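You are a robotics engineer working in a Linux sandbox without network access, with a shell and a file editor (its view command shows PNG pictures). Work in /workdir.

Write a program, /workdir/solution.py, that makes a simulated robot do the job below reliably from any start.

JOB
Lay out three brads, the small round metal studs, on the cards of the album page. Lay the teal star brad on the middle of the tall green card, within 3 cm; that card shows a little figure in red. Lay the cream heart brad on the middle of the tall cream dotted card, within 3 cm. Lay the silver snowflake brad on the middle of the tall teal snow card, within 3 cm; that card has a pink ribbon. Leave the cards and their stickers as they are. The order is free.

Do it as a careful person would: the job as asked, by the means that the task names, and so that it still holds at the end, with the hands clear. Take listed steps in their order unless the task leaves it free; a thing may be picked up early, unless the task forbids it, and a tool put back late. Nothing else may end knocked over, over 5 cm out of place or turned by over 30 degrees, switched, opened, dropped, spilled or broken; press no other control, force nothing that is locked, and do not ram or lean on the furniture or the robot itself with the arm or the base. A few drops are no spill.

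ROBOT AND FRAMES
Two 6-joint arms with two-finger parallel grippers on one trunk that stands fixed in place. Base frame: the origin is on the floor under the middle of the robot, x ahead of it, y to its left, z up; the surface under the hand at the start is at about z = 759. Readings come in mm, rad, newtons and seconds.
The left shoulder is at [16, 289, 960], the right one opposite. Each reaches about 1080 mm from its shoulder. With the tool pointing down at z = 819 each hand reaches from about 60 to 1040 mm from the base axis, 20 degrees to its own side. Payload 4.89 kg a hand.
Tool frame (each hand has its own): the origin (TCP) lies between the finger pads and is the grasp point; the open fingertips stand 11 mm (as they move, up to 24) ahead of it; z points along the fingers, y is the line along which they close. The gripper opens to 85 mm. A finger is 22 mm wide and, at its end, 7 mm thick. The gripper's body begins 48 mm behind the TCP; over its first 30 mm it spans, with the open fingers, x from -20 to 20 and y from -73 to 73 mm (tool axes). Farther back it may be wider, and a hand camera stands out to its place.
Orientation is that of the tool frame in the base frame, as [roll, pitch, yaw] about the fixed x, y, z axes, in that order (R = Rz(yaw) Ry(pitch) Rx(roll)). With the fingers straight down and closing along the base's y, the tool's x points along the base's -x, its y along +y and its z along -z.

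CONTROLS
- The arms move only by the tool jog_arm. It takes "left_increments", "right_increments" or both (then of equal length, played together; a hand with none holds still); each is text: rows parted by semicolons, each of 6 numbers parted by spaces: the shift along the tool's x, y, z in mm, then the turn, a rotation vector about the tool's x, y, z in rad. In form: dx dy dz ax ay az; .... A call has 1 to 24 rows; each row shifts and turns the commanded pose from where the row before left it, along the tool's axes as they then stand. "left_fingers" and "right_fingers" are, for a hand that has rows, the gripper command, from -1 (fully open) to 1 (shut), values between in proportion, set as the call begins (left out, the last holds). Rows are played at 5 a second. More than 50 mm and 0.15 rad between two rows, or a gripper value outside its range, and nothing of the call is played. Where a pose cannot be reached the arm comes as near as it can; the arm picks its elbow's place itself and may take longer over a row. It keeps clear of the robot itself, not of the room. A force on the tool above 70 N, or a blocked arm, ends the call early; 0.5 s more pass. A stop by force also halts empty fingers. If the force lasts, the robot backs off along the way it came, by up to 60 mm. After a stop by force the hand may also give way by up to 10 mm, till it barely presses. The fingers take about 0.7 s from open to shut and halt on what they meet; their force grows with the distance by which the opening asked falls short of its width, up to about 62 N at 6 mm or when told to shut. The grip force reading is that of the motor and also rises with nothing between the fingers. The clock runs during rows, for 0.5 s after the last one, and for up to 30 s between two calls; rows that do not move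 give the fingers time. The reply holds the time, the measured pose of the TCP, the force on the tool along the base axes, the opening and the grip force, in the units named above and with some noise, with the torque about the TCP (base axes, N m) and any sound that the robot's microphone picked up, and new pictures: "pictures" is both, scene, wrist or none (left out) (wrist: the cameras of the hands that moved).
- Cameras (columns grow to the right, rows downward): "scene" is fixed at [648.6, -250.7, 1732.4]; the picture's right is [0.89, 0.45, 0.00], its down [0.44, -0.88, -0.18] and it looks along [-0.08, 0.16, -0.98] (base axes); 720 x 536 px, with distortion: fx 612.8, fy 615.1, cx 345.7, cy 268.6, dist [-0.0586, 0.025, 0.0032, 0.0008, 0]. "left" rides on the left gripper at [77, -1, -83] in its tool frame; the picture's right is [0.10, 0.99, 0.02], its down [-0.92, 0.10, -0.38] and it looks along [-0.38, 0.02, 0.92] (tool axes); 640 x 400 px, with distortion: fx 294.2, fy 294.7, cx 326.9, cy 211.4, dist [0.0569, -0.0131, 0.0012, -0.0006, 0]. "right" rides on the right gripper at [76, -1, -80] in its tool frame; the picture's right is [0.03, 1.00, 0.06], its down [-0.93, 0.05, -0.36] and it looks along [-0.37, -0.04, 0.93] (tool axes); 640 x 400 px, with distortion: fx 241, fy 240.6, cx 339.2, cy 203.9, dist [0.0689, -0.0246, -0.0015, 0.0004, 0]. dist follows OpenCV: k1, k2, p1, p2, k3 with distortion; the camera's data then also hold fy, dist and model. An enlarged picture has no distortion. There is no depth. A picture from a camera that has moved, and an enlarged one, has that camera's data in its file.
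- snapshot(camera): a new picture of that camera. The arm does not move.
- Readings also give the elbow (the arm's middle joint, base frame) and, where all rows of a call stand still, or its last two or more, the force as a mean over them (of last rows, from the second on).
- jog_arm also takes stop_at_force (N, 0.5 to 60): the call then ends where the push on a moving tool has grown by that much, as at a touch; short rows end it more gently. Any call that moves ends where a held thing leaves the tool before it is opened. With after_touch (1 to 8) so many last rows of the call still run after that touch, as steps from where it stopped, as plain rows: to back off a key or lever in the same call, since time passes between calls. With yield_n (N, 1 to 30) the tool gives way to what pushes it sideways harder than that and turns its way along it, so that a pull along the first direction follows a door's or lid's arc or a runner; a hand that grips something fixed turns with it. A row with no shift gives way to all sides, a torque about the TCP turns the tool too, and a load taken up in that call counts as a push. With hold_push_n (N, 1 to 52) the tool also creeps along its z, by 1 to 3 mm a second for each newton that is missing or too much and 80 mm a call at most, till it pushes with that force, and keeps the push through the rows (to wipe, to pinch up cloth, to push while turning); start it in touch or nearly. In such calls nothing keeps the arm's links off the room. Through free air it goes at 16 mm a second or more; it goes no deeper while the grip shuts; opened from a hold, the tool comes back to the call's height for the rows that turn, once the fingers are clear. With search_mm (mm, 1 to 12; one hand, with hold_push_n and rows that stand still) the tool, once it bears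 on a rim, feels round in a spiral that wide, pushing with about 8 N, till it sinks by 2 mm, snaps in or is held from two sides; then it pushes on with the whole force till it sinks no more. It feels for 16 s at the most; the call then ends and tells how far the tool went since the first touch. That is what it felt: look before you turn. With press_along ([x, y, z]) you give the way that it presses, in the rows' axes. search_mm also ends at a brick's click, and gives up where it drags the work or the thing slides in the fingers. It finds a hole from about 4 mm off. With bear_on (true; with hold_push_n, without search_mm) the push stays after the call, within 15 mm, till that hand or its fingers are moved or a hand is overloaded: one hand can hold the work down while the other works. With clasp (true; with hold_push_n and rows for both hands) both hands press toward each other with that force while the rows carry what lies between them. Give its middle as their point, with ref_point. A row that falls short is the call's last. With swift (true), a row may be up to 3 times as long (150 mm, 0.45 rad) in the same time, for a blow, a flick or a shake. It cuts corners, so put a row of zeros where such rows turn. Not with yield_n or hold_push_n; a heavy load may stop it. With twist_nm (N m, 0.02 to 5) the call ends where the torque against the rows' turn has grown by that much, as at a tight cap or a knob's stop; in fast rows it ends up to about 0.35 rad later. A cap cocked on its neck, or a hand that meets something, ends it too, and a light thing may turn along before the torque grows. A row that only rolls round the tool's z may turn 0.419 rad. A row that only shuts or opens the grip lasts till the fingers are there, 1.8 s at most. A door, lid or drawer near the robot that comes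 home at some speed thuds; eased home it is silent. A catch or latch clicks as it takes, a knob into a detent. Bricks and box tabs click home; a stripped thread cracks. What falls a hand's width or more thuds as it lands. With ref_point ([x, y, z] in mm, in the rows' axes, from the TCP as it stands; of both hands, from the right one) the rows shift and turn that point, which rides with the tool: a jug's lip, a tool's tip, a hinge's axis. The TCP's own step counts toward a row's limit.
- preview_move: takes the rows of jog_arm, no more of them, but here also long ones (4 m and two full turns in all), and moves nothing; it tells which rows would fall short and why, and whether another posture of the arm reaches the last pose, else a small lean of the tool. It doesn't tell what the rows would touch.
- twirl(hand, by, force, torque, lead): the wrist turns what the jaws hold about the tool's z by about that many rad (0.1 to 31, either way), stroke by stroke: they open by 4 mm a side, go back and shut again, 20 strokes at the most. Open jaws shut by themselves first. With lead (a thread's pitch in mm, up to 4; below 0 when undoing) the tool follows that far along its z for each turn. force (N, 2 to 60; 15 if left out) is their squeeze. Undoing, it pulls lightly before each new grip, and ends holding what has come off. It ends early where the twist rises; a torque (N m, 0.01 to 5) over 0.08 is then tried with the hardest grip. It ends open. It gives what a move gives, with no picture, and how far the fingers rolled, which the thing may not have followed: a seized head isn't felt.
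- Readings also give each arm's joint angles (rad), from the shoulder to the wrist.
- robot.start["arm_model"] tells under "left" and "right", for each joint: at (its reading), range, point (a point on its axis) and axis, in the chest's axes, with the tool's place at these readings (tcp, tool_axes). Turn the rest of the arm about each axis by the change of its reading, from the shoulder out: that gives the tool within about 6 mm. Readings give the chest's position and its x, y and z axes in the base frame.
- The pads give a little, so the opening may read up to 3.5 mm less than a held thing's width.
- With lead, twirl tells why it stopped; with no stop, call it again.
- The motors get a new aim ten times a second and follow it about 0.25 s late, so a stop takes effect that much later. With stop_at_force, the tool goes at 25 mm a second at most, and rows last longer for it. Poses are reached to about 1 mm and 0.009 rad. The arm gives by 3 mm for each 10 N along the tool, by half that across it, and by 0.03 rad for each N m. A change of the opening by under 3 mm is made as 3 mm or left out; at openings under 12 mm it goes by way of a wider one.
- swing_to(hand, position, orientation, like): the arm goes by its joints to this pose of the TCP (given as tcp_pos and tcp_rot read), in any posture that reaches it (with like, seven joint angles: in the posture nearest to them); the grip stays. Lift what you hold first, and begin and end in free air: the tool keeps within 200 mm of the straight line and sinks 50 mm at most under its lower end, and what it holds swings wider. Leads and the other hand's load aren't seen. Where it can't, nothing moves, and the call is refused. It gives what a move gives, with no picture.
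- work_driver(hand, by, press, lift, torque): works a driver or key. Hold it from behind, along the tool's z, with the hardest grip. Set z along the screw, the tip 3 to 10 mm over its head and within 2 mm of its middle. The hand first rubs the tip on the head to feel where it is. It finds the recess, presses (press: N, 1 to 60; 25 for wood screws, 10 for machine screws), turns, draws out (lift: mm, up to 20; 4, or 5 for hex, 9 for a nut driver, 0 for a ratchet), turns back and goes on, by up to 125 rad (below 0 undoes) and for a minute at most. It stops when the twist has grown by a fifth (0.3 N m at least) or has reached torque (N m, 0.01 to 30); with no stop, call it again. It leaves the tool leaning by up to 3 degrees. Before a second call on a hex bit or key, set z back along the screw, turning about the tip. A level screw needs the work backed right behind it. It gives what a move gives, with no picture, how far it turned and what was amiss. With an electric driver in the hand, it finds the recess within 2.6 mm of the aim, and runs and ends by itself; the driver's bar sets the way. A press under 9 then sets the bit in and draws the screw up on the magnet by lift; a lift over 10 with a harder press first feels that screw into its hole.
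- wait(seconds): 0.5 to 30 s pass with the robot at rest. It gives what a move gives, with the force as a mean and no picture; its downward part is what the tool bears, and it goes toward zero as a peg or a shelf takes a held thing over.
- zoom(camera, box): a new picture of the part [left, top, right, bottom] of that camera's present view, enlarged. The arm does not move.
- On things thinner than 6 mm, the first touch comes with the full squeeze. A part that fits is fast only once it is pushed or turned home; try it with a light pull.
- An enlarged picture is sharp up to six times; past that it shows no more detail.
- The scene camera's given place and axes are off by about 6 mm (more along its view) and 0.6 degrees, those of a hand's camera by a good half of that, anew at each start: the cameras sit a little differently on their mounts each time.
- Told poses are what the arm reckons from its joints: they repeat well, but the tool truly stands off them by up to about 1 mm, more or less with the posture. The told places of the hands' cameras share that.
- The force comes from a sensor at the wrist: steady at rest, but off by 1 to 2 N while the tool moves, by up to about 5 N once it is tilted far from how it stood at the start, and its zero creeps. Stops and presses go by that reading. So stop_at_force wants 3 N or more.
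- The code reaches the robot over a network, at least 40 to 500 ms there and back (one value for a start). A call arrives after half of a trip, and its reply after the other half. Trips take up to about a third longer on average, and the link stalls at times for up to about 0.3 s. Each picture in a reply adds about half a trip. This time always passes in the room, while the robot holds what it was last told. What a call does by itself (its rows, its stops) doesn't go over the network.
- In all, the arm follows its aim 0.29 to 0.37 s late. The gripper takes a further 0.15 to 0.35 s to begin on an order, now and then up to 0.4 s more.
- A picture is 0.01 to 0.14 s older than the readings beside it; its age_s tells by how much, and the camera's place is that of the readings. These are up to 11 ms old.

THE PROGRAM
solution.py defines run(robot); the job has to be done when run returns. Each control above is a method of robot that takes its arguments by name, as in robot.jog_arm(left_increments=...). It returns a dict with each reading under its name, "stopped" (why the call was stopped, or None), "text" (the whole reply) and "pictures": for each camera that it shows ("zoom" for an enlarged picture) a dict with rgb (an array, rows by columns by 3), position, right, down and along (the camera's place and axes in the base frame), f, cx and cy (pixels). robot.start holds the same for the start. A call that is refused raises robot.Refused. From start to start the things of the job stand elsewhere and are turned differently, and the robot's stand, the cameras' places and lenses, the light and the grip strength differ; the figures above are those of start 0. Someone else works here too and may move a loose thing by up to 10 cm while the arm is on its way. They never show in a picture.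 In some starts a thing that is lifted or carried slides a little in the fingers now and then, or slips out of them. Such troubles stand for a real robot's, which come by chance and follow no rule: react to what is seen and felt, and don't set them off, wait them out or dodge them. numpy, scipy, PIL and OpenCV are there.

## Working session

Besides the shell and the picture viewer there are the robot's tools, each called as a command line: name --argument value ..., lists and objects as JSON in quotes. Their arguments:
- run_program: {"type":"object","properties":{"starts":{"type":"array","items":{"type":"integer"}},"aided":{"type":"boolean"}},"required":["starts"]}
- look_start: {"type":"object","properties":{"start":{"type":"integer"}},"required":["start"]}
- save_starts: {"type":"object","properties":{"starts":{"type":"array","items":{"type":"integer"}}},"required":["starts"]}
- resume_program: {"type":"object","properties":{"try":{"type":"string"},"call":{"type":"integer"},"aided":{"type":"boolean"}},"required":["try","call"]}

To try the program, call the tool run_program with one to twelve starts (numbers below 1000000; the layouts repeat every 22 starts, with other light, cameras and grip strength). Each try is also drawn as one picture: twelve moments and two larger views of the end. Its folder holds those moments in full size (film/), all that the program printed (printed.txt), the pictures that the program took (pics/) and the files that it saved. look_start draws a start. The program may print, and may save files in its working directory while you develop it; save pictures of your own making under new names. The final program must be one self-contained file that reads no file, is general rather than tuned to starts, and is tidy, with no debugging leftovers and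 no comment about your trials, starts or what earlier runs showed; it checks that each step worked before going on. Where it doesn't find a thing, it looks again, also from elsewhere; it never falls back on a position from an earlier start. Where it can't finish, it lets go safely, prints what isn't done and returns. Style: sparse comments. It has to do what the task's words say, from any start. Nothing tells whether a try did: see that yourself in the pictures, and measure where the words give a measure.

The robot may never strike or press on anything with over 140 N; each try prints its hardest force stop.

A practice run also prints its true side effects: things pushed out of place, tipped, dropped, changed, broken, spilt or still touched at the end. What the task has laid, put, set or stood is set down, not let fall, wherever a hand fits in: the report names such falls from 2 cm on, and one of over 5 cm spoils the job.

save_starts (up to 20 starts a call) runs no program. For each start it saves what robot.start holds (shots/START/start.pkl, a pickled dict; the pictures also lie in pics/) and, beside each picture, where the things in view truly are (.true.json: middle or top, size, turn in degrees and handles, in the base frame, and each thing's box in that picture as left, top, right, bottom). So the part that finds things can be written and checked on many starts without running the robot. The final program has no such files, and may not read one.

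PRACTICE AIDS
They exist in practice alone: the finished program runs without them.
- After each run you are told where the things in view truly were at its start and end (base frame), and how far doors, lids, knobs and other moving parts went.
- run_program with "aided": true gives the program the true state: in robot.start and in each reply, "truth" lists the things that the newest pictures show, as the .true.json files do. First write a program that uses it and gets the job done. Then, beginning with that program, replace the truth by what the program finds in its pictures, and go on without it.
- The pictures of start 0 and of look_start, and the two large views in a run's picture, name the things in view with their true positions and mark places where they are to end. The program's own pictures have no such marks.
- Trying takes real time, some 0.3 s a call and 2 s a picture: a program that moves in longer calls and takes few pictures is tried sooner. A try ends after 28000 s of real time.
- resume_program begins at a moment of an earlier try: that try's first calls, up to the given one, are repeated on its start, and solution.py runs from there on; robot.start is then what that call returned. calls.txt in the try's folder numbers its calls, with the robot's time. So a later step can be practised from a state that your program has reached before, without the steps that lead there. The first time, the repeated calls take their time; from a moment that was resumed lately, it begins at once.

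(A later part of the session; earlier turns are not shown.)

View /tmp/ends.png

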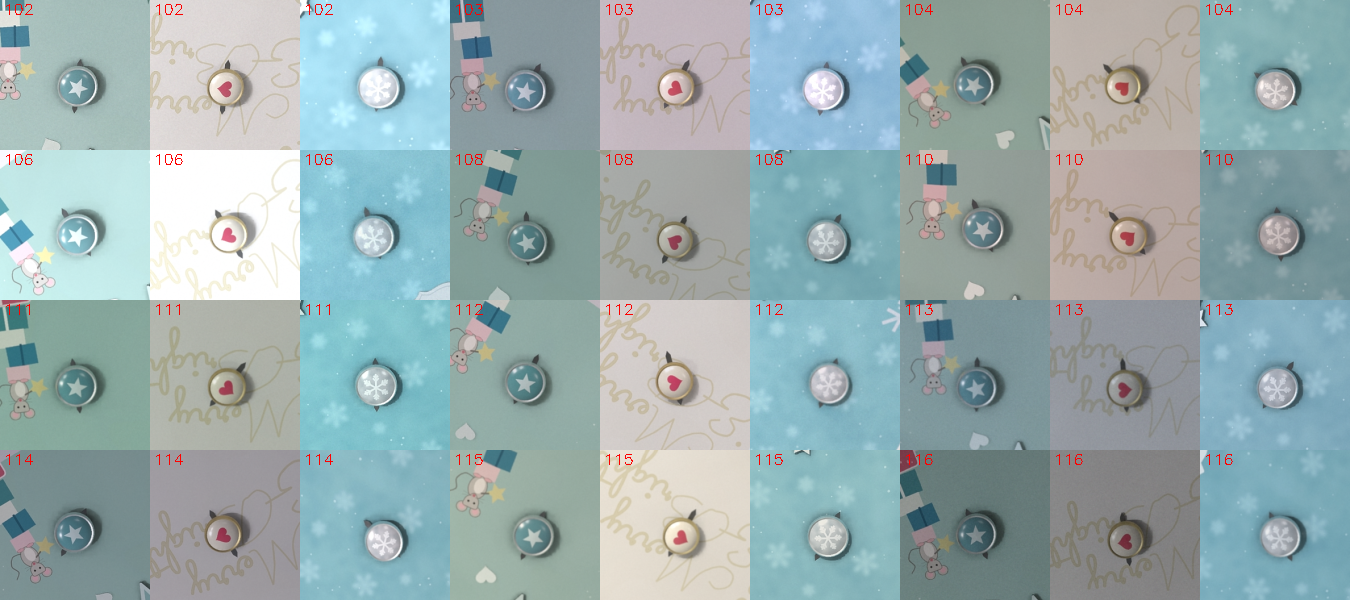

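View /tmp/b.png

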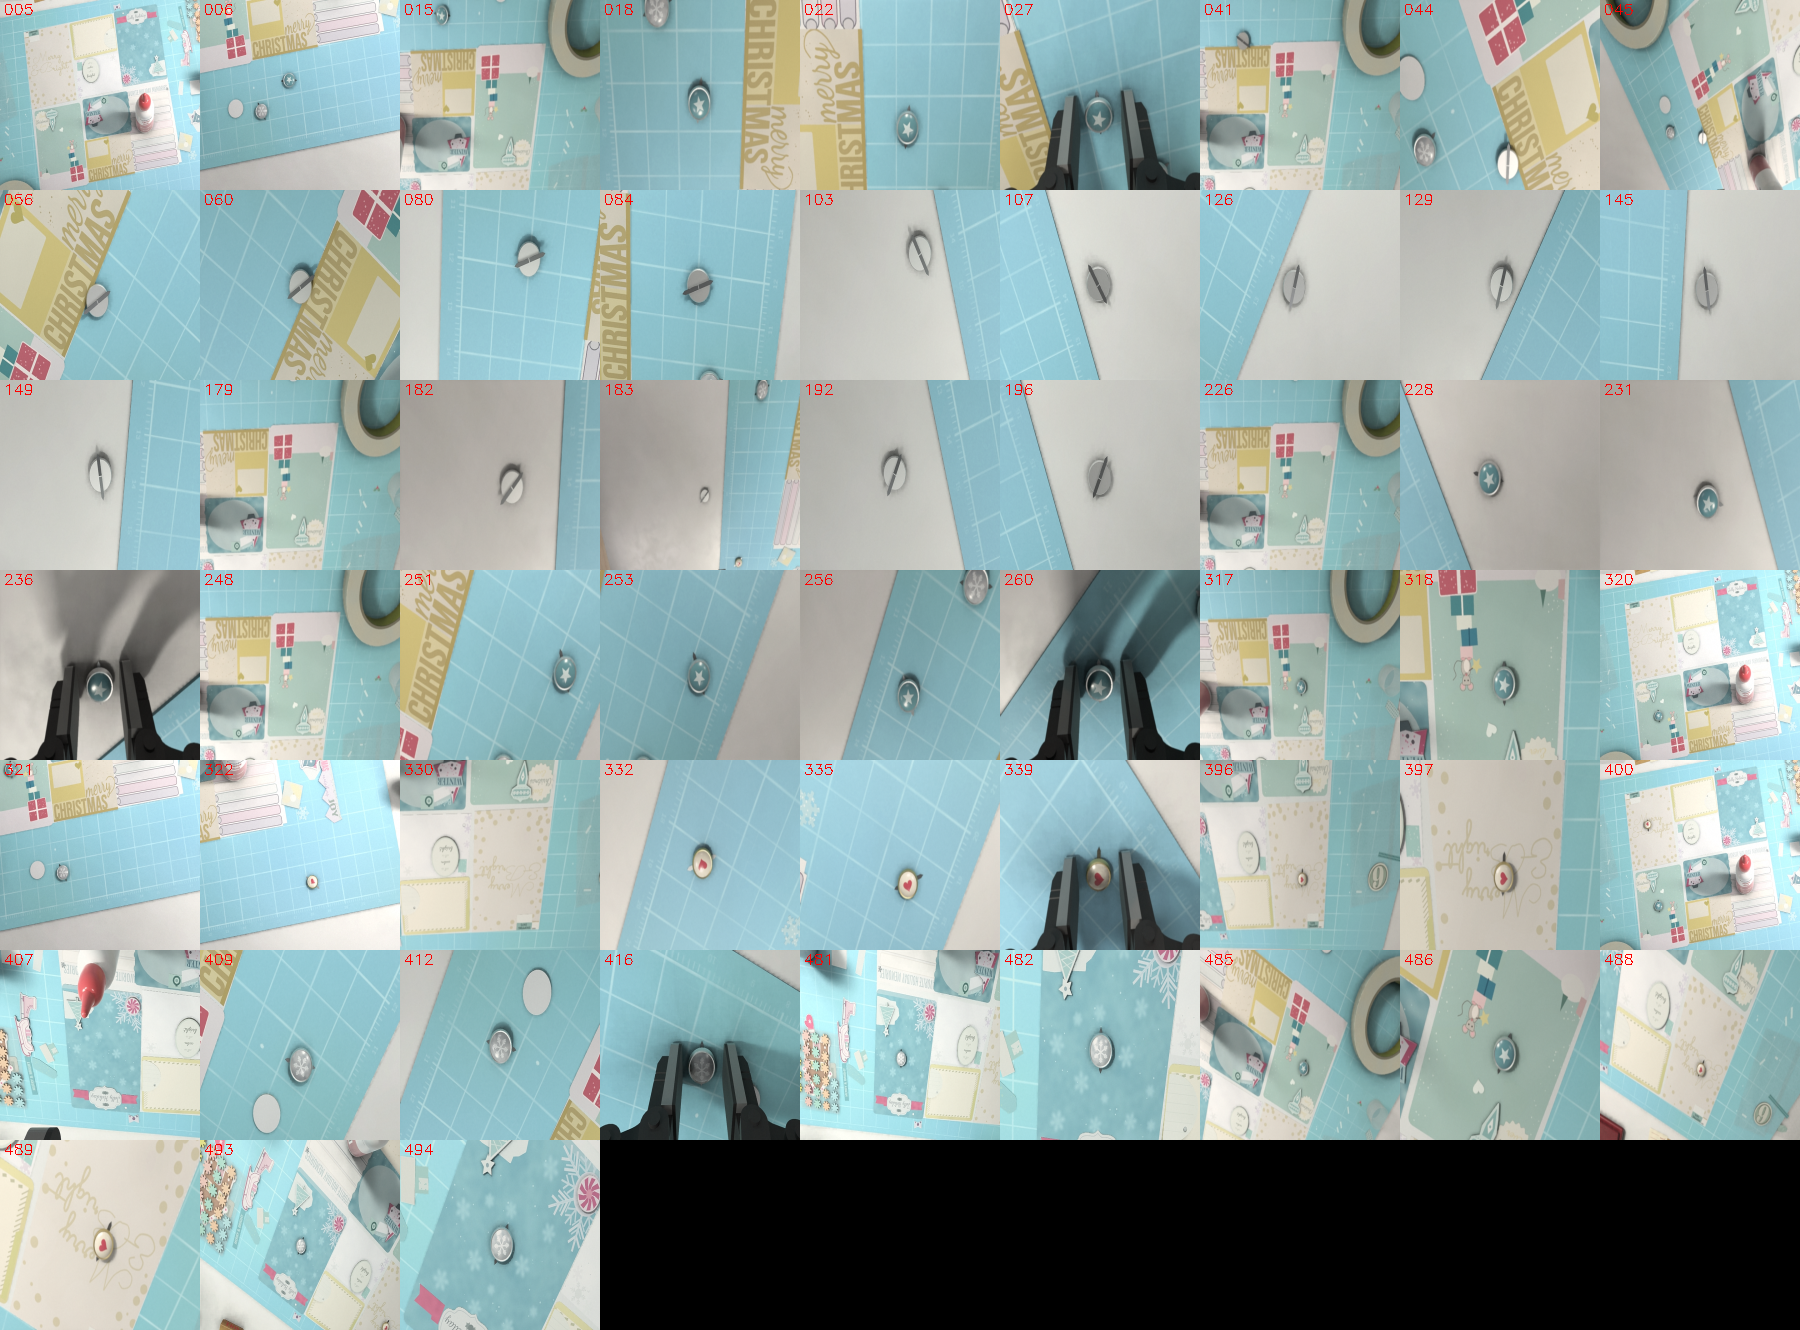

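run_program --starts '[100,101,105,107,109,117,118,119,120,121]'

```text
start 100: the program ran to its end; ended at 209 s after 129 calls; force stops 0; side effects: none; picture: runs/027_start100/film.png
truly, at the start (base frame, mm): teal star brad middle [492.0, -156.0, 761.0], turned -105.0 degrees; green mouse card middle [656.0, 83.0, 759.0], turned -89.0 degrees; cream heart brad middle [554.0, 16.0, 761.0], turned -61.0 degrees; cream dotted card middle [812.0, 94.0, 759.0], turned -89.0 degrees; silver snowflake brad middle [545.0, -105.0, 761.0], turned -146.0 degrees; teal snow card middle [824.0, -114.0, 759.0], turned -89.0 degrees; masking tape roll middle [549.0, 190.0, 768.0], turned -89.0 degrees; red tip cap middle [674.0, -103.0, 882.0], turned -89.0 degrees; white paint cap middle [558.0, -397.0, 838.0], turned -94.0 degrees; white foam dot middle [530.0, 61.0, 759.0], turned -89.0 degrees; dark grey cap middle [721.0, -273.0, 840.0], turned -89.0 degrees; small frosted pot middle [647.0, 245.0, 772.0], turned -89.0 degrees; tiny holly cutout middle [652.0, 214.0, 759.0], turned -89.0 degrees; frosted snowflake middle [602.0, -199.0, 759.0], turned -89.0 degrees; zigzag border cutout middle [639.0, -242.0, 759.0], turned -89.0 degrees; yellow square cutout middle [628.0, -186.0, 759.0], turned -89.0 degrees
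truly, at the end (base frame, mm): teal star brad middle [654.0, 85.0, 762.0], turned -144.0 degrees; green mouse card middle [656.0, 83.0, 759.0], turned -89.0 degrees; cream heart brad middle [808.0, 95.0, 762.0], turned -13.0 degrees; cream dotted card middle [812.0, 94.0, 759.0], turned -89.0 degrees; silver snowflake brad middle [830.0, -112.0, 762.0], turned -161.0 degrees; teal snow card middle [824.0, -114.0, 759.0], turned -89.0 degrees; white paint cap middle [558.0, -397.0, 838.0], turned -94.0 degrees; inner red case latch middle [519.0, 409.0, 779.0], turned to -0.0 degrees (shut 0.0, open 80.0); green paint bottle middle [558.0, -397.0, 799.0], turned -94.0 degrees; circle punch lever middle [536.0, -509.0, 816.0], turned to -15.0 degrees (shut -15.0, open 1.0); masking tape roll middle [549.0, 190.0, 768.0], turned -89.0 degrees; yellow circle punch middle [537.0, -509.0, 783.0], turned -58.0 degrees; tiny holly cutout middle [600.0, 308.0, 757.0], turned -47.0 degrees; frosted snowflake middle [602.0, -199.0, 759.0], turned -89.0 degrees; zigzag border cutout middle [639.0, -242.0, 759.0], turned -89.0 degrees; small frosted pot middle [647.0, 245.0, 772.0], turned -89.0 degrees
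truly, parts that move: inner red case latch turns from 0 (shut) to 80 (open) degrees: -0 at the start, -0 to -0 on the way, -0 at the end; circle punch lever turns from -15 (shut) to 1 (open) degrees: -15 at the start, -15 to -15 on the way, -15 at the end; circle punch ram slides from -14 (shut) to 2 (open) mm: -13.6 at the start, -13.6 to -13.6 on the way, -13.6 at the end; silver snowflake brad long prong turns from 0 (shut) to 90 (open) degrees: 90 at the start, 90 to 90.1 on the way, 90.1 at the end; teal star brad long prong turns from 0 (shut) to 90 (open) degrees: 90 at the start, 90 to 90.7 on the way, 90.7 at the end; cream heart brad short prong turns from 0 (shut) to 90 (open) degrees: 90 at the start, 90 to 90.3 on the way, 90.3 at the end; cream heart brad long prong turns from 0 (shut) to 90 (open) degrees: 90 at the start, 90 to 90.5 on the way, 90.5 at the end; teal star brad short prong turns from 0 (shut) to 90 (open) degrees: 90 at the start, 90 to 90.2 on the way, 90.2 at the end
cream heart brad: stopped in row 21 (left hand): the held thing left the tool; the commanded pose is now the measured one
The teal star brad lies on the middle of the green card.
The cream heart brad lies on the middle of the cream dotted card.
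The silver snowflake brad lies on the middle of the teal snow card.

start 101: the program ran to its end; ended at 266 s after 128 calls; force stops 0; side effects: none; picture: runs/027_start101/film.png
truly, at the start (base frame, mm): teal star brad middle [580.0, -41.0, 759.0], turned -78.0 degrees; green mouse card middle [669.0, 121.0, 757.0], turned -87.0 degrees; cream heart brad middle [581.0, -140.0, 759.0], turned 171.0 degrees; cream dotted card middle [825.0, 136.0, 757.0], turned -87.0 degrees; silver snowflake brad middle [515.0, 47.0, 759.0], turned 97.0 degrees; teal snow card middle [842.0, -72.0, 757.0], turned -87.0 degrees; dark grey cap middle [743.0, -233.0, 838.0], turned -87.0 degrees; white paint cap middle [616.0, -337.0, 836.0], turned -62.0 degrees; red tip cap middle [692.0, -65.0, 879.0], turned -87.0 degrees; grey paint bottle middle [743.0, -233.0, 799.0], turned -87.0 degrees; green paint bottle middle [616.0, -337.0, 797.0], turned -62.0 degrees; zigzag border cutout middle [660.0, -205.0, 757.0], turned -88.0 degrees; white paper label middle [707.0, -225.0, 757.0], turned -87.0 degrees; blue bell cutout middle [689.0, -182.0, 757.0], turned -87.0 degrees; large backing scrap middle [683.0, -178.0, 756.0], turned -87.0 degrees; grey snowflake cutout middle [709.0, -196.0, 756.0], turned -87.0 degrees
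truly, at the end (base frame, mm): teal star brad middle [669.0, 121.0, 760.0], turned -3.0 degrees; green mouse card middle [670.0, 121.0, 757.0], turned -88.0 degrees; cream heart brad middle [828.0, 138.0, 760.0], turned 170.0 degrees; cream dotted card middle [826.0, 136.0, 757.0], turned -88.0 degrees; silver snowflake brad middle [844.0, -73.0, 760.0], turned 168.0 degrees; teal snow card middle [842.0, -72.0, 757.0], turned -88.0 degrees; inner red case latch middle [506.0, 431.0, 780.0], turned to -0.0 degrees (shut 0.0, open 80.0); white paint cap middle [616.0, -337.0, 836.0], turned -62.0 degrees; masking tape roll middle [560.0, 225.0, 766.0], turned -87.0 degrees; green paint bottle middle [616.0, -337.0, 797.0], turned -62.0 degrees; circle punch lever middle [587.0, -495.0, 814.0], turned to -15.0 degrees (shut -15.0, open 1.0); circle punch ram middle [586.0, -496.0, 792.0], slid to -13.6 (shut -14.0, open 2.0); yellow circle punch middle [587.0, -494.0, 780.0], turned -26.0 degrees; white foam dot middle [544.0, 96.0, 757.0], turned -87.0 degrees; small frosted pot middle [656.0, 283.0, 769.0], turned -87.0 degrees; frosted snowflake middle [623.0, -161.0, 756.0], turned -87.0 degrees
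truly, parts that move: inner red case latch turns from 0 (shut) to 80 (open) degrees: -0 at the start, -0 to -0 on the way, -0 at the end; circle punch lever turns from -15 (shut) to 1 (open) degrees: -15 at the start, -15 to -15 on the way, -15 at the end; circle punch ram slides from -14 (shut) to 2 (open) mm: -13.6 at the start, -13.6 to -13.6 on the way, -13.6 at the end; cream heart brad long prong turns from 0 (shut) to 90 (open) degrees: 90 at the start, 90 to 90 on the way, 90 at the end; teal star brad short prong turns from 0 (shut) to 90 (open) degrees: 90 at the start, 90 to 90.5 on the way, 90.5 at the end; silver snowflake brad long prong turns from 0 (shut) to 90 (open) degrees: 90 at the start, 90 to 90.3 on the way, 90.3 at the end; teal star brad long prong turns from 0 (shut) to 90 (open) degrees: 90 at the start, 90 to 90.3 on the way, 90.3 at the end; cream heart brad short prong turns from 0 (shut) to 90 (open) degrees: 90 at the start, 90 to 90.2 on the way, 90.2 at the end
silver snowflake brad: the silver snowflake brad is not between the fingers
The teal star brad lies on the middle of the green card.
The cream heart brad lies on the middle of the cream dotted card.
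The silver snowflake brad lies on the middle of the teal snow card.

start 105: the program ran to its end; ended at 254 s after 127 calls; force stops 0; side effects: none; picture: runs/027_start105/film.png
truly, at the start (base frame, mm): teal star brad middle [535.0, -146.0, 757.0], turned -44.0 degrees; green mouse card middle [672.0, 135.0, 755.0], turned -91.0 degrees; cream heart brad middle [506.0, 2.0, 757.0], turned 105.0 degrees; cream dotted card middle [828.0, 141.0, 755.0], turned -91.0 degrees; silver snowflake brad middle [563.0, -100.0, 757.0], turned -56.0 degrees; teal snow card middle [832.0, -67.0, 755.0], turned -91.0 degrees; white paint cap middle [561.0, -302.0, 834.0], turned -64.0 degrees; green paint bottle middle [561.0, -302.0, 795.0], turned -64.0 degrees; white backing sliver middle [727.0, 248.0, 754.0], turned -91.0 degrees; white backing sliver middle [717.0, 250.0, 754.0], turned -91.0 degrees; white backing sliver middle [691.0, 251.0, 754.0], turned -91.0 degrees; white backing sliver middle [676.0, 240.0, 754.0], turned -91.0 degrees; small frosted pot middle [668.0, 298.0, 767.0], turned -91.0 degrees; tiny holly cutout middle [672.0, 267.0, 754.0], turned -91.0 degrees; scalloped sticker middle [726.0, 170.0, 755.0], turned -91.0 degrees; cellophane wrapper middle [802.0, 267.0, 756.0], its own corners [[733.0, 291.0, 755.0], [745.0, 221.0, 758.0], [872.0, 243.0, 758.0], [860.0, 313.0, 756.0]], 100% lying open
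truly, at the end (base frame, mm): teal star brad middle [675.0, 138.0, 758.0], turned 2.0 degrees; green mouse card middle [672.0, 135.0, 755.0], turned -91.0 degrees; cream heart brad middle [833.0, 144.0, 758.0], turned -177.0 degrees; cream dotted card middle [828.0, 141.0, 755.0], turned -91.0 degrees; silver snowflake brad middle [841.0, -74.0, 758.0], turned 5.0 degrees; teal snow card middle [832.0, -67.0, 755.0], turned -91.0 degrees; white paint cap middle [561.0, -302.0, 834.0], turned -64.0 degrees; green paint bottle middle [561.0, -302.0, 795.0], turned -64.0 degrees; circle punch lever middle [570.0, -448.0, 812.0], turned to -15.0 degrees (shut -15.0, open 1.0); inner red case latch middle [541.0, 463.0, 775.0], turned to -0.0 degrees (shut 0.0, open 80.0); circle punch ram middle [569.0, -448.0, 790.0], slid to -13.6 (shut -14.0, open 2.0); masking tape roll middle [568.0, 245.0, 764.0], turned -91.0 degrees; yellow circle punch middle [570.0, -447.0, 778.0], turned -41.0 degrees; white foam dot middle [545.0, 118.0, 755.0], turned -91.0 degrees; tiny holly cutout middle [631.0, 357.0, 752.0], turned -54.0 degrees; frosted snowflake middle [608.0, -144.0, 754.0], turned -91.0 degrees
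truly, parts that move: circle punch lever turns from -15 (shut) to 1 (open) degrees: -15 at the start, -15 to -15 on the way, -15 at the end; circle punch ram slides from -14 (shut) to 2 (open) mm: -13.6 at the start, -13.6 to -13.6 on the way, -13.6 at the end; inner red case latch turns from 0 (shut) to 80 (open) degrees: -0 at the start, -0 to -0 on the way, -0 at the end; silver snowflake brad long prong turns from 0 (shut) to 90 (open) degrees: 90 at the start, 90 to 91 on the way, 91 at the end; teal star brad short prong turns from 0 (shut) to 90 (open) degrees: 90 at the start, 90 to 90.5 on the way, 90.5 at the end; teal star brad long prong turns from 0 (shut) to 90 (open) degrees: 90 at the start, 90 to 91.5 on the way, 91.5 at the end; cream heart brad short prong turns from 0 (shut) to 90 (open) degrees: 90 at the start, 90 to 91 on the way, 91 at the end; cream heart brad long prong turns from 0 (shut) to 90 (open) degrees: 90 at the start, 90 to 90.5 on the way, 90.4 at the end
cream heart brad: the cream heart brad is not between the fingers
The teal star brad lies on the middle of the green card.
The cream heart brad lies on the middle of the cream dotted card.
The silver snowflake brad lies on the middle of the teal snow card.

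start 107: the program ran to its end; ended at 1634 s after 764 calls; force stops 0; side effects: none; picture: runs/027_start107/film.png
truly, at the start (base frame, mm): teal star brad middle [571.0, -157.0, 758.0], turned -53.0 degrees; green mouse card middle [743.0, 87.0, 756.0], turned -92.0 degrees; cream heart brad middle [621.0, -165.0, 758.0], turned 110.0 degrees; cream dotted card middle [899.0, 90.0, 756.0], turned -92.0 degrees; silver snowflake brad middle [599.0, -234.0, 758.0], turned 119.0 degrees; teal snow card middle [901.0, -118.0, 756.0], turned -92.0 degrees; white paint cap middle [624.0, -361.0, 836.0], turned -108.0 degrees; circle punch lever middle [581.0, -431.0, 813.0], turned to -15.0 degrees (shut -15.0, open 1.0); green paint bottle middle [624.0, -361.0, 796.0], turned -108.0 degrees; masking tape roll middle [640.0, 198.0, 765.0], turned -92.0 degrees; white foam dot middle [616.0, 71.0, 756.0], turned -92.0 degrees; yellow circle punch middle [581.0, -431.0, 780.0], turned 44.0 degrees; frosted snowflake middle [676.0, -192.0, 756.0], turned -92.0 degrees; zigzag border cutout middle [710.0, -237.0, 756.0], turned -92.0 degrees; red tip cap middle [752.0, -100.0, 879.0], turned -92.0 degrees; small frosted pot middle [741.0, 249.0, 770.0], turned -92.0 degrees
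truly, at the end (base frame, mm): teal star brad middle [738.0, 87.0, 759.0], turned -5.0 degrees; green mouse card middle [741.0, 86.0, 756.0], turned -91.0 degrees; cream heart brad middle [893.0, 91.0, 759.0], turned -178.0 degrees; cream dotted card middle [897.0, 91.0, 756.0], turned -91.0 degrees; silver snowflake brad middle [486.0, 23.0, 756.0], turned -22.0 degrees; teal snow card middle [901.0, -117.0, 756.0], turned -91.0 degrees; circle punch lever middle [581.0, -431.0, 813.0], turned to -15.0 degrees (shut -15.0, open 1.0); white paint cap middle [624.0, -361.0, 836.0], turned -108.0 degrees; yellow circle punch middle [581.0, -431.0, 780.0], turned 44.0 degrees; green paint bottle middle [624.0, -361.0, 796.0], turned -108.0 degrees; inner red case latch middle [624.0, 420.0, 776.0], turned to -0.0 degrees (shut 0.0, open 80.0); masking tape roll middle [640.0, 198.0, 765.0], turned -92.0 degrees
truly, parts that move: circle punch lever turns from -15 (shut) to 1 (open) degrees: -15 at the start, -15 to -15 on the way, -15 at the end; inner red case latch turns from 0 (shut) to 80 (open) degrees: -0 at the start, -0 to -0 on the way, -0 at the end; teal star brad short prong turns from 0 (shut) to 90 (open) degrees: 90 at the start, 90 to 90.2 on the way, 90.2 at the end; teal star brad long prong turns from 0 (shut) to 90 (open) degrees: 90 at the start, 90 to 90 on the way, 90 at the end; cream heart brad long prong turns from 0 (shut) to 90 (open) degrees: 90 at the start, 90 to 90.2 on the way, 90.2 at the end; circle punch ram slides from -14 (shut) to 2 (open) mm: -13.6 at the start, -13.6 to -13.6 on the way, -13.6 at the end; cream heart brad short prong turns from 0 (shut) to 90 (open) degrees: 90 at the start, 90 to 90.1 on the way, 90.1 at the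 end; silver snowflake brad long prong turns from 0 (shut) to 90 (open) degrees: 90 at the start, 90 to 90 on the way, 90 at the end
teal star brad: the teal star brad is not between the fingers
silver snowflake brad: stopped in row 9 (right hand): the held thing left the tool; the commanded pose is now the measured one
silver snowflake brad: the silver snowflake brad lies face down
silver snowflake brad: stopped in row 24 (right hand): the held thing left the tool; the commanded pose is now the measured one
silver snowflake brad: the fingers missed the face-down brad
silver snowflake brad: the silver snowflake brad lies face down
silver snowflake brad: the silver snowflake brad lies face down
silver snowflake brad: the face-down brad is not where it was
silver snowflake brad: the face-down brad is not where it was
silver snowflake brad: the silver snowflake brad lies face down
silver snowflake brad: the face-down brad is not where it was
silver snowflake brad: stopped in row 12 (left hand): the held thing left the tool; the commanded pose is now the measured one
silver snowflake brad: the silver snowflake brad lies face down
silver snowflake brad: the face-down brad is not where it was
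The teal star brad lies on the middle of the green card.
The cream heart brad lies on the middle of the cream dotted card.
Not done: the silver snowflake brad was not seen lying on the middle of the teal snow card.

start 109: the program ran to its end; ended at 217 s after 128 calls; force stops 0; side effects: paint green tipped; paint green was pushed out of place; picture: runs/027_start109/film.png
truly, at the start (base frame, mm): teal star brad middle [661.0, -186.0, 773.0], turned -91.0 degrees; green mouse card middle [728.0, 143.0, 771.0], turned -84.0 degrees; cream heart brad middle [560.0, 47.0, 773.0], turned 22.0 degrees; cream dotted card middle [883.0, 168.0, 771.0], turned -84.0 degrees; silver snowflake brad middle [596.0, -200.0, 773.0], turned -136.0 degrees; teal snow card middle [913.0, -38.0, 771.0], turned -84.0 degrees; white paint cap middle [653.0, -310.0, 850.0], turned -72.0 degrees; green paint bottle middle [653.0, -310.0, 811.0], turned -72.0 degrees; masking tape roll middle [612.0, 240.0, 780.0], turned -84.0 degrees; frosted snowflake middle [700.0, -142.0, 771.0], turned -84.0 degrees; white foam dot middle [605.0, 110.0, 771.0], turned -84.0 degrees; zigzag border cutout middle [740.0, -183.0, 771.0], turned -84.0 degrees; yellow square cutout middle [724.0, -128.0, 771.0], turned -84.0 degrees; red tip cap middle [763.0, -41.0, 893.0], turned -84.0 degrees; circle punch lever middle [703.0, -443.0, 828.0], turned to -15.0 degrees (shut -15.0, open 1.0); large backing scrap middle [761.0, -155.0, 770.0], turned -84.0 degrees
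truly, at the end (base frame, mm): teal star brad middle [729.0, 146.0, 774.0], turned -47.0 degrees; green mouse card middle [728.0, 143.0, 771.0], turned -84.0 degrees; cream heart brad middle [882.0, 170.0, 774.0], turned 8.0 degrees; cream dotted card middle [883.0, 168.0, 771.0], turned -84.0 degrees; silver snowflake brad middle [906.0, -41.0, 774.0], turned -132.0 degrees; teal snow card middle [913.0, -38.0, 771.0], turned -84.0 degrees; inner red case latch middle [557.0, 451.0, 792.0], turned to -0.0 degrees (shut 0.0, open 80.0); masking tape roll middle [612.0, 240.0, 780.0], turned -84.0 degrees; tiny holly cutout middle [648.0, 354.0, 769.0], turned -36.0 degrees; white foam dot middle [605.0, 110.0, 771.0], turned -84.0 degrees
truly, parts that move: circle punch lever turns from -15 (shut) to 1 (open) degrees: -15 at the start, -15 to -15 on the way, -15 at the end; inner red case latch turns from 0 (shut) to 80 (open) degrees: -0 at the start, -0 to -0 on the way, -0 at the end; cream heart brad short prong turns from 0 (shut) to 90 (open) degrees: 90 at the start, 90 to 90 on the way, 90 at the end; silver snowflake brad short prong turns from 0 (shut) to 90 (open) degrees: 90 at the start, 90 to 90 on the way, 90 at the end; silver snowflake brad long prong turns from 0 (shut) to 90 (open) degrees: 90 at the start, 90 to 93 on the way, 93 at the end; teal star brad long prong turns from 0 (shut) to 90 (open) degrees: 90 at the start, 90 to 90.6 on the way, 90.6 at the end; teal star brad short prong turns from 0 (shut) to 90 (open) degrees: 90 at the start, 90 to 90.1 on the way, 90.1 at the end; cream heart brad long prong turns from 0 (shut) to 90 (open) degrees: 90 at the start, 90 to 90 on the way, 90 at the end
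teal star brad: the teal star brad is not between the fingers
The teal star brad lies on the middle of the green card.
The cream heart brad lies on the middle of the cream dotted card.
The silver snowflake brad lies on the middle of the teal snow card.

start 117: the program ran to its end; ended at 229 s after 126 calls; force stops 0; side effects: none; picture: runs/027_start117/film.png
truly, at the start (base frame, mm): teal star brad middle [487.0, 16.0, 770.0], turned -24.0 degrees; green mouse card middle [669.0, 116.0, 768.0], turned -90.0 degrees; cream heart brad middle [554.0, 28.0, 770.0], turned -116.0 degrees; cream dotted card middle [825.0, 123.0, 768.0], turned -90.0 degrees; silver snowflake brad middle [534.0, -41.0, 770.0], turned -65.0 degrees; teal snow card middle [831.0, -85.0, 768.0], turned -90.0 degrees; red tip cap middle [683.0, -71.0, 890.0], turned -90.0 degrees; dark grey cap middle [725.0, -242.0, 849.0], turned -90.0 degrees; grey paint bottle middle [725.0, -242.0, 810.0], turned -90.0 degrees; white glue bottle middle [683.0, -71.0, 831.0], turned -90.0 degrees; zigzag border cutout middle [643.0, -209.0, 768.0], turned -90.0 degrees; blue bell cutout middle [673.0, -188.0, 768.0], turned -90.0 degrees; large backing scrap middle [667.0, -184.0, 767.0], turned -90.0 degrees; yellow square cutout middle [634.0, -153.0, 768.0], turned -90.0 degrees; frosted snowflake middle [608.0, -164.0, 767.0], turned -90.0 degrees; white paint cap middle [543.0, -323.0, 847.0], turned -65.0 degrees
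truly, at the end (base frame, mm): teal star brad middle [669.0, 116.0, 771.0], turned 19.0 degrees; green mouse card middle [669.0, 116.0, 768.0], turned -90.0 degrees; cream heart brad middle [825.0, 122.0, 771.0], turned 178.0 degrees; cream dotted card middle [825.0, 123.0, 768.0], turned -90.0 degrees; silver snowflake brad middle [833.0, -86.0, 771.0], turned 0.0 degrees; teal snow card middle [831.0, -85.0, 768.0], turned -90.0 degrees; white paint cap middle [543.0, -323.0, 847.0], turned -65.0 degrees; green paint bottle middle [543.0, -323.0, 808.0], turned -65.0 degrees; inner red case latch middle [525.0, 436.0, 790.0], turned to -0.0 degrees (shut 0.0, open 80.0); circle punch lever middle [601.0, -427.0, 825.0], turned to -15.0 degrees (shut -15.0, open 1.0); masking tape roll middle [565.0, 225.0, 777.0], turned -90.0 degrees; circle punch ram middle [601.0, -428.0, 803.0], slid to -13.6 (shut -14.0, open 2.0); yellow circle punch middle [601.0, -426.0, 792.0], turned -2.0 degrees; white foam dot middle [543.0, 97.0, 768.0], turned -90.0 degrees; frosted snowflake middle [608.0, -164.0, 767.0], turned -90.0 degrees; zigzag border cutout middle [643.0, -209.0, 768.0], turned -90.0 degrees
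truly, parts that move: inner red case latch turns from 0 (shut) to 80 (open) degrees: -0 at the start, -0 to -0 on the way, -0 at the end; circle punch lever turns from -15 (shut) to 1 (open) degrees: -15 at the start, -15 to -15 on the way, -15 at the end; silver snowflake brad long prong turns from 0 (shut) to 90 (open) degrees: 90 at the start, 90 to 91.2 on the way, 91.2 at the end; teal star brad long prong turns from 0 (shut) to 90 (open) degrees: 90 at the start, 90 to 91.3 on the way, 91.3 at the end; cream heart brad long prong turns from 0 (shut) to 90 (open) degrees: 90 at the start, 90 to 90.4 on the way, 90.4 at the end; cream heart brad short prong turns from 0 (shut) to 90 (open) degrees: 90 at the start, 90 to 91.2 on the way, 91.2 at the end; teal star brad short prong turns from 0 (shut) to 90 (open) degrees: 90 at the start, 90 to 90.4 on the way, 90.4 at the end; silver snowflake brad short prong turns from 0 (shut) to 90 (open) degrees: 90 at the start, 90 to 90.5 on the way, 90.5 at the end
teal star brad: the teal star brad is not between the fingers
The teal star brad lies on the middle of the green card.
The cream heart brad lies on the middle of the cream dotted card.
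The silver snowflake brad lies on the middle of the teal snow card.

start 118: the program ran to its end; ended at 273 s after 153 calls; force stops 0; side effects: none; picture: runs/027_start118/film.png
truly, at the start (base frame, mm): teal star brad middle [536.0, -229.0, 757.0], turned -46.0 degrees; green mouse card middle [650.0, 85.0, 755.0], turned -90.0 degrees; cream heart brad middle [557.0, -3.0, 757.0], turned 69.0 degrees; cream dotted card middle [806.0, 93.0, 755.0], turned -90.0 degrees; silver snowflake brad middle [537.0, -164.0, 757.0], turned -115.0 degrees; teal snow card middle [814.0, -115.0, 755.0], turned -90.0 degrees; white paint cap middle [569.0, -387.0, 834.0], turned -56.0 degrees; green paint bottle middle [569.0, -387.0, 795.0], turned -56.0 degrees; masking tape roll middle [545.0, 194.0, 763.0], turned -90.0 degrees; frosted snowflake middle [591.0, -195.0, 754.0], turned -90.0 degrees; zigzag border cutout middle [627.0, -240.0, 755.0], turned -90.0 degrees; dark grey cap middle [708.0, -272.0, 836.0], turned -90.0 degrees; yellow square cutout middle [617.0, -183.0, 755.0], turned -90.0 degrees; small frosted pot middle [644.0, 248.0, 767.0], turned -90.0 degrees; white foam dot middle [524.0, 66.0, 755.0], turned -90.0 degrees; tiny holly cutout middle [649.0, 217.0, 754.0], turned -90.0 degrees
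truly, at the end (base frame, mm): teal star brad middle [653.0, 90.0, 758.0], turned -57.0 degrees; green mouse card middle [650.0, 85.0, 755.0], turned -90.0 degrees; cream heart brad middle [809.0, 98.0, 758.0], turned 22.0 degrees; cream dotted card middle [806.0, 93.0, 755.0], turned -90.0 degrees; silver snowflake brad middle [819.0, -110.0, 758.0], turned 163.0 degrees; teal snow card middle [814.0, -115.0, 755.0], turned -90.0 degrees; white paint cap middle [569.0, -387.0, 834.0], turned -56.0 degrees; inner red case latch middle [512.0, 409.0, 776.0], turned to -0.0 degrees (shut 0.0, open 80.0); green paint bottle middle [569.0, -387.0, 795.0], turned -56.0 degrees; circle punch lever middle [516.0, -523.0, 812.0], turned to -15.0 degrees (shut -15.0, open 1.0); circle punch ram middle [515.0, -524.0, 790.0], slid to -13.6 (shut -14.0, open 2.0); masking tape roll middle [545.0, 194.0, 763.0], turned -90.0 degrees; yellow circle punch middle [517.0, -523.0, 778.0], turned -42.0 degrees; frosted snowflake middle [591.0, -195.0, 754.0], turned -90.0 degrees; zigzag border cutout middle [627.0, -240.0, 755.0], turned -90.0 degrees; tiny holly cutout middle [631.0, 307.0, 752.0], turned -70.0 degrees
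truly, parts that move: inner red case latch turns from 0 (shut) to 80 (open) degrees: -0 at the start, -0 to -0 on the way, -0 at the end; circle punch lever turns from -15 (shut) to 1 (open) degrees: -15 at the start, -15 to -15 on the way, -15 at the end; circle punch ram slides from -14 (shut) to 2 (open) mm: -13.6 at the start, -13.6 to -13.6 on the way, -13.6 at the end; teal star brad short prong turns from 0 (shut) to 90 (open) degrees: 90 at the start, 90 to 90.1 on the way, 90.1 at the end; teal star brad long prong turns from 0 (shut) to 90 (open) degrees: 90 at the start, 90 to 90.3 on the way, 90.3 at the end; silver snowflake brad long prong turns from 0 (shut) to 90 (open) degrees: 90 at the start, 90 to 90.2 on the way, 90.2 at the end; silver snowflake brad short prong turns from 0 (shut) to 90 (open) degrees: 90 at the start, 90 to 90.4 on the way, 90.4 at the end; cream heart brad short prong turns from 0 (shut) to 90 (open) degrees: 90 at the start, 90 to 90.3 on the way, 90.3 at the end
teal star brad: stopped in row 6 (left hand): the held thing left the tool; the commanded pose is now the measured one
silver snowflake brad: stopped in row 4 (right hand): the held thing left the tool; the commanded pose is now the measured one
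The teal star brad lies on the middle of the green card.
The cream heart brad lies on the middle of the cream dotted card.
The silver snowflake brad lies on the middle of the teal snow card.

start 119: the program ran to its end; ended at 217 s after 128 calls; force stops 0; side effects: none; picture: runs/027_start119/film.png
truly, at the start (base frame, mm): teal star brad middle [623.0, -47.0, 766.0], turned -3.0 degrees; green mouse card middle [725.0, 174.0, 764.0], turned -85.0 degrees; cream heart brad middle [569.0, 89.0, 766.0], turned 165.0 degrees; cream dotted card middle [881.0, 195.0, 764.0], turned -85.0 degrees; silver snowflake brad middle [602.0, 20.0, 766.0], turned 108.0 degrees; teal snow card middle [906.0, -11.0, 764.0], turned -85.0 degrees; white paint cap middle [719.0, -274.0, 843.0], turned -36.0 degrees; small frosted pot middle [706.0, 335.0, 776.0], turned -85.0 degrees; red tip cap middle [756.0, -11.0, 886.0], turned -85.0 degrees; masking tape roll middle [612.0, 274.0, 773.0], turned -85.0 degrees; tiny holly cutout middle [713.0, 305.0, 764.0], turned -85.0 degrees; green paint bottle middle [719.0, -274.0, 804.0], turned -36.0 degrees; gingham paper scrap middle [746.0, 362.0, 764.0], turned -85.0 degrees; frosted snowflake middle [690.0, -110.0, 764.0], turned -85.0 degrees; dark grey cap middle [813.0, -177.0, 845.0], turned -85.0 degrees; tiny holly cutout middle [708.0, 392.0, 762.0], turned -85.0 degrees
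truly, at the end (base frame, mm): teal star brad middle [723.0, 180.0, 767.0], turned -4.0 degrees; green mouse card middle [726.0, 174.0, 764.0], turned -85.0 degrees; cream heart brad middle [874.0, 200.0, 767.0], turned -172.0 degrees; cream dotted card middle [881.0, 195.0, 764.0], turned -85.0 degrees; silver snowflake brad middle [902.0, -11.0, 767.0], turned -162.0 degrees; teal snow card middle [906.0, -11.0, 764.0], turned -85.0 degrees; inner red case latch middle [557.0, 483.0, 786.0], turned to -0.0 degrees (shut 0.0, open 80.0); masking tape roll middle [612.0, 274.0, 773.0], turned -85.0 degrees; circle punch lever middle [659.0, -437.0, 821.0], turned to -15.0 degrees (shut -15.0, open 1.0); circle punch ram middle [659.0, -438.0, 799.0], slid to -13.6 (shut -14.0, open 2.0); white foam dot middle [602.0, 144.0, 764.0], turned -85.0 degrees; yellow circle punch middle [660.0, -436.0, 788.0], turned -23.0 degrees; white paint cap middle [719.0, -274.0, 843.0], turned -36.0 degrees
truly, parts that move: inner red case latch turns from 0 (shut) to 80 (open) degrees: -0 at the start, -0 to -0 on the way, -0 at the end; circle punch lever turns from -15 (shut) to 1 (open) degrees: -15 at the start, -15 to -15 on the way, -15 at the end; circle punch ram slides from -14 (shut) to 2 (open) mm: -13.6 at the start, -13.6 to -13.6 on the way, -13.6 at the end; cream heart brad long prong turns from 0 (shut) to 90 (open) degrees: 90 at the start, 90 to 90.2 on the way, 90.2 at the end; cream heart brad short prong turns from 0 (shut) to 90 (open) degrees: 90 at the start, 90 to 90.8 on the way, 90.8 at the end; silver snowflake brad long prong turns from 0 (shut) to 90 (open) degrees: 90 at the start, 90 to 94.4 on the way, 94.4 at the end; teal star brad short prong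 turns from 0 (shut) to 90 (open) degrees: 90 at the start, 90 to 90.9 on the way, 90.9 at the end; teal star brad long prong turns from 0 (shut) to 90 (open) degrees: 90 at the start, 90 to 90.4 on the way, 90.4 at the end
cream heart brad: stopped in row 18 (left hand): the held thing left the tool; the commanded pose is now the measured one
The teal star brad lies on the middle of the green card.
The cream heart brad lies on the middle of the cream dotted card.
The silver snowflake brad lies on the middle of the teal snow card.

start 120: the program ran to its end; ended at 258 s after 127 calls; force stops 0; side effects: none; picture: runs/027_start120/film.png
truly, at the start (base frame, mm): teal star brad middle [649.0, -4.0, 755.0], turned 72.0 degrees; green mouse card middle [725.0, 142.0, 753.0], turned -83.0 degrees; cream heart brad middle [606.0, 21.0, 755.0], turned 150.0 degrees; cream dotted card middle [879.0, 169.0, 753.0], turned -83.0 degrees; silver snowflake brad middle [598.0, -140.0, 755.0], turned -24.0 degrees; teal snow card middle [912.0, -37.0, 753.0], turned -83.0 degrees; white paint cap middle [644.0, -334.0, 833.0], turned -55.0 degrees; green paint bottle middle [644.0, -334.0, 793.0], turned -55.0 degrees; circle punch lever middle [690.0, -395.0, 811.0], turned to -15.0 degrees (shut -15.0, open 1.0); masking tape roll middle [608.0, 237.0, 762.0], turned -83.0 degrees; circle punch ram middle [689.0, -396.0, 788.0], slid to -13.6 (shut -14.0, open 2.0); yellow circle punch middle [690.0, -395.0, 777.0], turned -53.0 degrees; small frosted pot middle [699.0, 302.0, 765.0], turned -83.0 degrees; tiny holly cutout middle [708.0, 272.0, 753.0], turned -83.0 degrees; tiny holly cutout middle [700.0, 359.0, 751.0], turned -83.0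 degrees; zigzag border cutout middle [741.0, -184.0, 754.0], turned -83.0 degrees
truly, at the end (base frame, mm): teal star brad middle [726.0, 149.0, 756.0], turned 16.0 degrees; green mouse card middle [726.0, 142.0, 753.0], turned -83.0 degrees; cream heart brad middle [879.0, 174.0, 756.0], turned -180.0 degrees; cream dotted card middle [880.0, 168.0, 753.0], turned -83.0 degrees; silver snowflake brad middle [914.0, -42.0, 756.0], turned 17.0 degrees; teal snow card middle [913.0, -38.0, 753.0], turned -83.0 degrees; inner red case latch middle [547.0, 445.0, 775.0], turned to -0.0 degrees (shut 0.0, open 80.0); white paint cap middle [644.0, -334.0, 833.0], turned -55.0 degrees; masking tape roll middle [608.0, 237.0, 762.0], turned -83.0 degrees; green paint bottle middle [644.0, -334.0, 793.0], turned -55.0 degrees; circle punch lever middle [690.0, -395.0, 811.0], turned to -15.0 degrees (shut -15.0, open 1.0); circle punch ram middle [689.0, -396.0, 788.0], slid to -13.6 (shut -14.0, open 2.0); white foam dot middle [603.0, 107.0, 753.0], turned -83.0 degrees
truly, parts that move: circle punch lever turns from -15 (shut) to 1 (open) degrees: -15 at the start, -15 to -15 on the way, -15 at the end; circle punch ram slides from -14 (shut) to 2 (open) mm: -13.6 at the start, -13.6 to -13.6 on the way, -13.6 at the end; inner red case latch turns from 0 (shut) to 80 (open) degrees: -0 at the start, -0 to -0 on the way, -0 at the end; cream heart brad long prong turns from 0 (shut) to 90 (open) degrees: 90 at the start, 90 to 90.4 on the way, 90.4 at the end; cream heart brad short prong turns from 0 (shut) to 90 (open) degrees: 90 at the start, 90 to 90.9 on the way, 90.9 at the end; teal star brad long prong turns from 0 (shut) to 90 (open) degrees: 90 at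 the start, 90 to 90.8 on the way, 90.8 at the end; teal star brad short prong turns from 0 (shut) to 90 (open) degrees: 90 at the start, 90 to 90.7 on the way, 90.7 at the end; silver snowflake brad long prong turns from 0 (shut) to 90 (open) degrees: 90 at the start, 90 to 90 on the way, 90 at the end
silver snowflake brad: the silver snowflake brad is not between the fingers
The teal star brad lies on the middle of the green card.
The cream heart brad lies on the middle of the cream dotted card.
The silver snowflake brad lies on the middle of the teal snow card.

start 121: the program ran to its end; ended at 253 s after 126 calls; force stops 0; side effects: none; picture: runs/027_start121/film.png
truly, at the start (base frame, mm): teal star brad middle [602.0, 27.0, 767.0], turned -113.0 degrees; green mouse card middle [710.0, 111.0, 765.0], turned -88.0 degrees; cream heart brad middle [555.0, -55.0, 767.0], turned 166.0 degrees; cream dotted card middle [866.0, 123.0, 765.0], turned -88.0 degrees; silver snowflake brad middle [560.0, -174.0, 767.0], turned 26.0 degrees; teal snow card middle [879.0, -85.0, 765.0], turned -88.0 degrees; white paint cap middle [594.0, -358.0, 844.0], turned -41.0 degrees; dark grey cap middle [777.0, -245.0, 846.0], turned -88.0 degrees; green paint bottle middle [594.0, -358.0, 805.0], turned -41.0 degrees; grey paint bottle middle [777.0, -245.0, 807.0], turned -88.0 degrees; zigzag border cutout middle [695.0, -215.0, 765.0], turned -88.0 degrees; red tip cap middle [730.0, -76.0, 887.0], turned -88.0 degrees; white paper label middle [741.0, -236.0, 765.0], turned -88.0 degrees; frosted snowflake middle [658.0, -171.0, 764.0], turned -88.0 degrees; large backing scrap middle [718.0, -189.0, 764.0], turned -88.0 degrees;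 blue bell cutout middle [724.0, -192.0, 765.0], turned -88.0 degrees
truly, at the end (base frame, mm): teal star brad middle [704.0, 111.0, 768.0], turned -179.0 degrees; green mouse card middle [710.0, 111.0, 765.0], turned -88.0 degrees; cream heart brad middle [868.0, 121.0, 768.0], turned 172.0 degrees; cream dotted card middle [866.0, 123.0, 765.0], turned -88.0 degrees; silver snowflake brad middle [881.0, -84.0, 768.0], turned 6.0 degrees; teal snow card middle [879.0, -85.0, 765.0], turned -88.0 degrees; white paint cap middle [594.0, -358.0, 844.0], turned -41.0 degrees; green paint bottle middle [594.0, -358.0, 805.0], turned -41.0 degrees; inner red case latch middle [564.0, 431.0, 786.0], turned to -0.0 degrees (shut 0.0, open 80.0); circle punch lever middle [575.0, -490.0, 822.0], turned to -15.0 degrees (shut -15.0, open 1.0); yellow circle punch middle [575.0, -489.0, 788.0], turned -8.0 degrees; masking tape roll middle [602.0, 217.0, 774.0], turned -88.0 degrees; white foam dot middle [584.0, 88.0, 765.0], turned -88.0 degrees
truly, parts that move: inner red case latch turns from 0 (shut) to 80 (open) degrees: -0 at the start, -0 to -0 on the way, -0 at the end; circle punch lever turns from -15 (shut) to 1 (open) degrees: -15 at the start, -15 to -15 on the way, -15 at the end; cream heart brad long prong turns from 0 (shut) to 90 (open) degrees: 90 at the start, 90 to 90.1 on the way, 90.1 at the end; cream heart brad short prong turns from 0 (shut) to 90 (open) degrees: 90 at the start, 90 to 90.3 on the way, 90.3 at the end; teal star brad long prong turns from 0 (shut) to 90 (open) degrees: 90 at the start, 90 to 90.3 on the way, 90.3 at the end; teal star brad short prong turns from 0 (shut) to 90 (open) degrees: 90 at the start, 90 to 90 on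 the way, 90 at the end; silver snowflake brad long prong turns from 0 (shut) to 90 (open) degrees: 90 at the start, 90 to 90.3 on the way, 90.3 at the end; silver snowflake brad short prong turns from 0 (shut) to 90 (open) degrees: 90 at the start, 90 to 90 on the way, 90 at the end
cream heart brad: the cream heart brad is not between the fingers
The teal star brad lies on the middle of the green card.
The cream heart brad lies on the middle of the cream dotted card.
The silver snowflake brad lies on the middle of the teal snow card.
```

View /workdir/runs/027_start109/film.png

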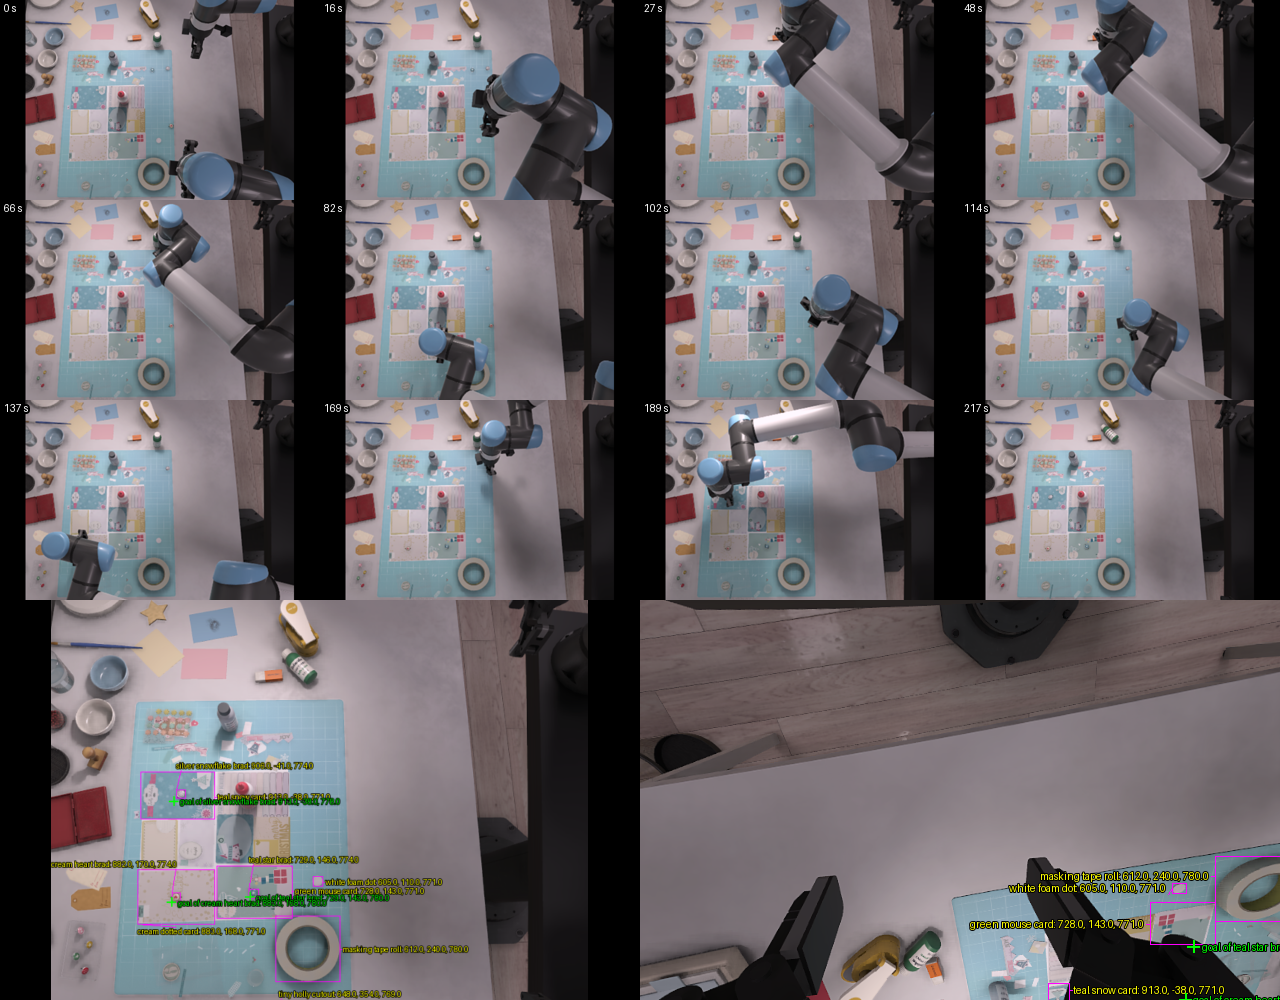

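```bash
cd /workdir && cat > dev/sheet.py <<'E'
import cv2,numpy as np,glob,sys
run,cols,size=sys.argv[1],int(sys.argv[2]),int(sys.argv[3]);lo,hi=(int(sys.argv[4]),int(sys.argv[5])) if len(sys.argv)>4 else (0,9999)
pat=sys.argv[6] if len(sys.argv)>6 else '*'
z=[f for f in sorted(glob.glob(f'runs/{run}/pics/*_{pat}.png')) if lo<=int(f.split('/')[-1].split('_')[0])<=hi];print(len(z))
t=[]
for f in z:
    im=cv2.resize(cv2.imread(f),(size,int(size*.9)),interpolation=cv2.INTER_AREA);cv2.putText(im,f.split('/')[-1][:5],(3,14),0,0.5,(0,0,255),1);t.append(im)
while len(t)%cols:t.append(t[0]*0)
cv2.imwrite('/tmp/b.png',np.vstack([np.hstack(t[i:i+cols]) for i in range(0,len(t),cols)]))
E
python dev/sheet.py 027_start109 8 210
```

```text
53
```

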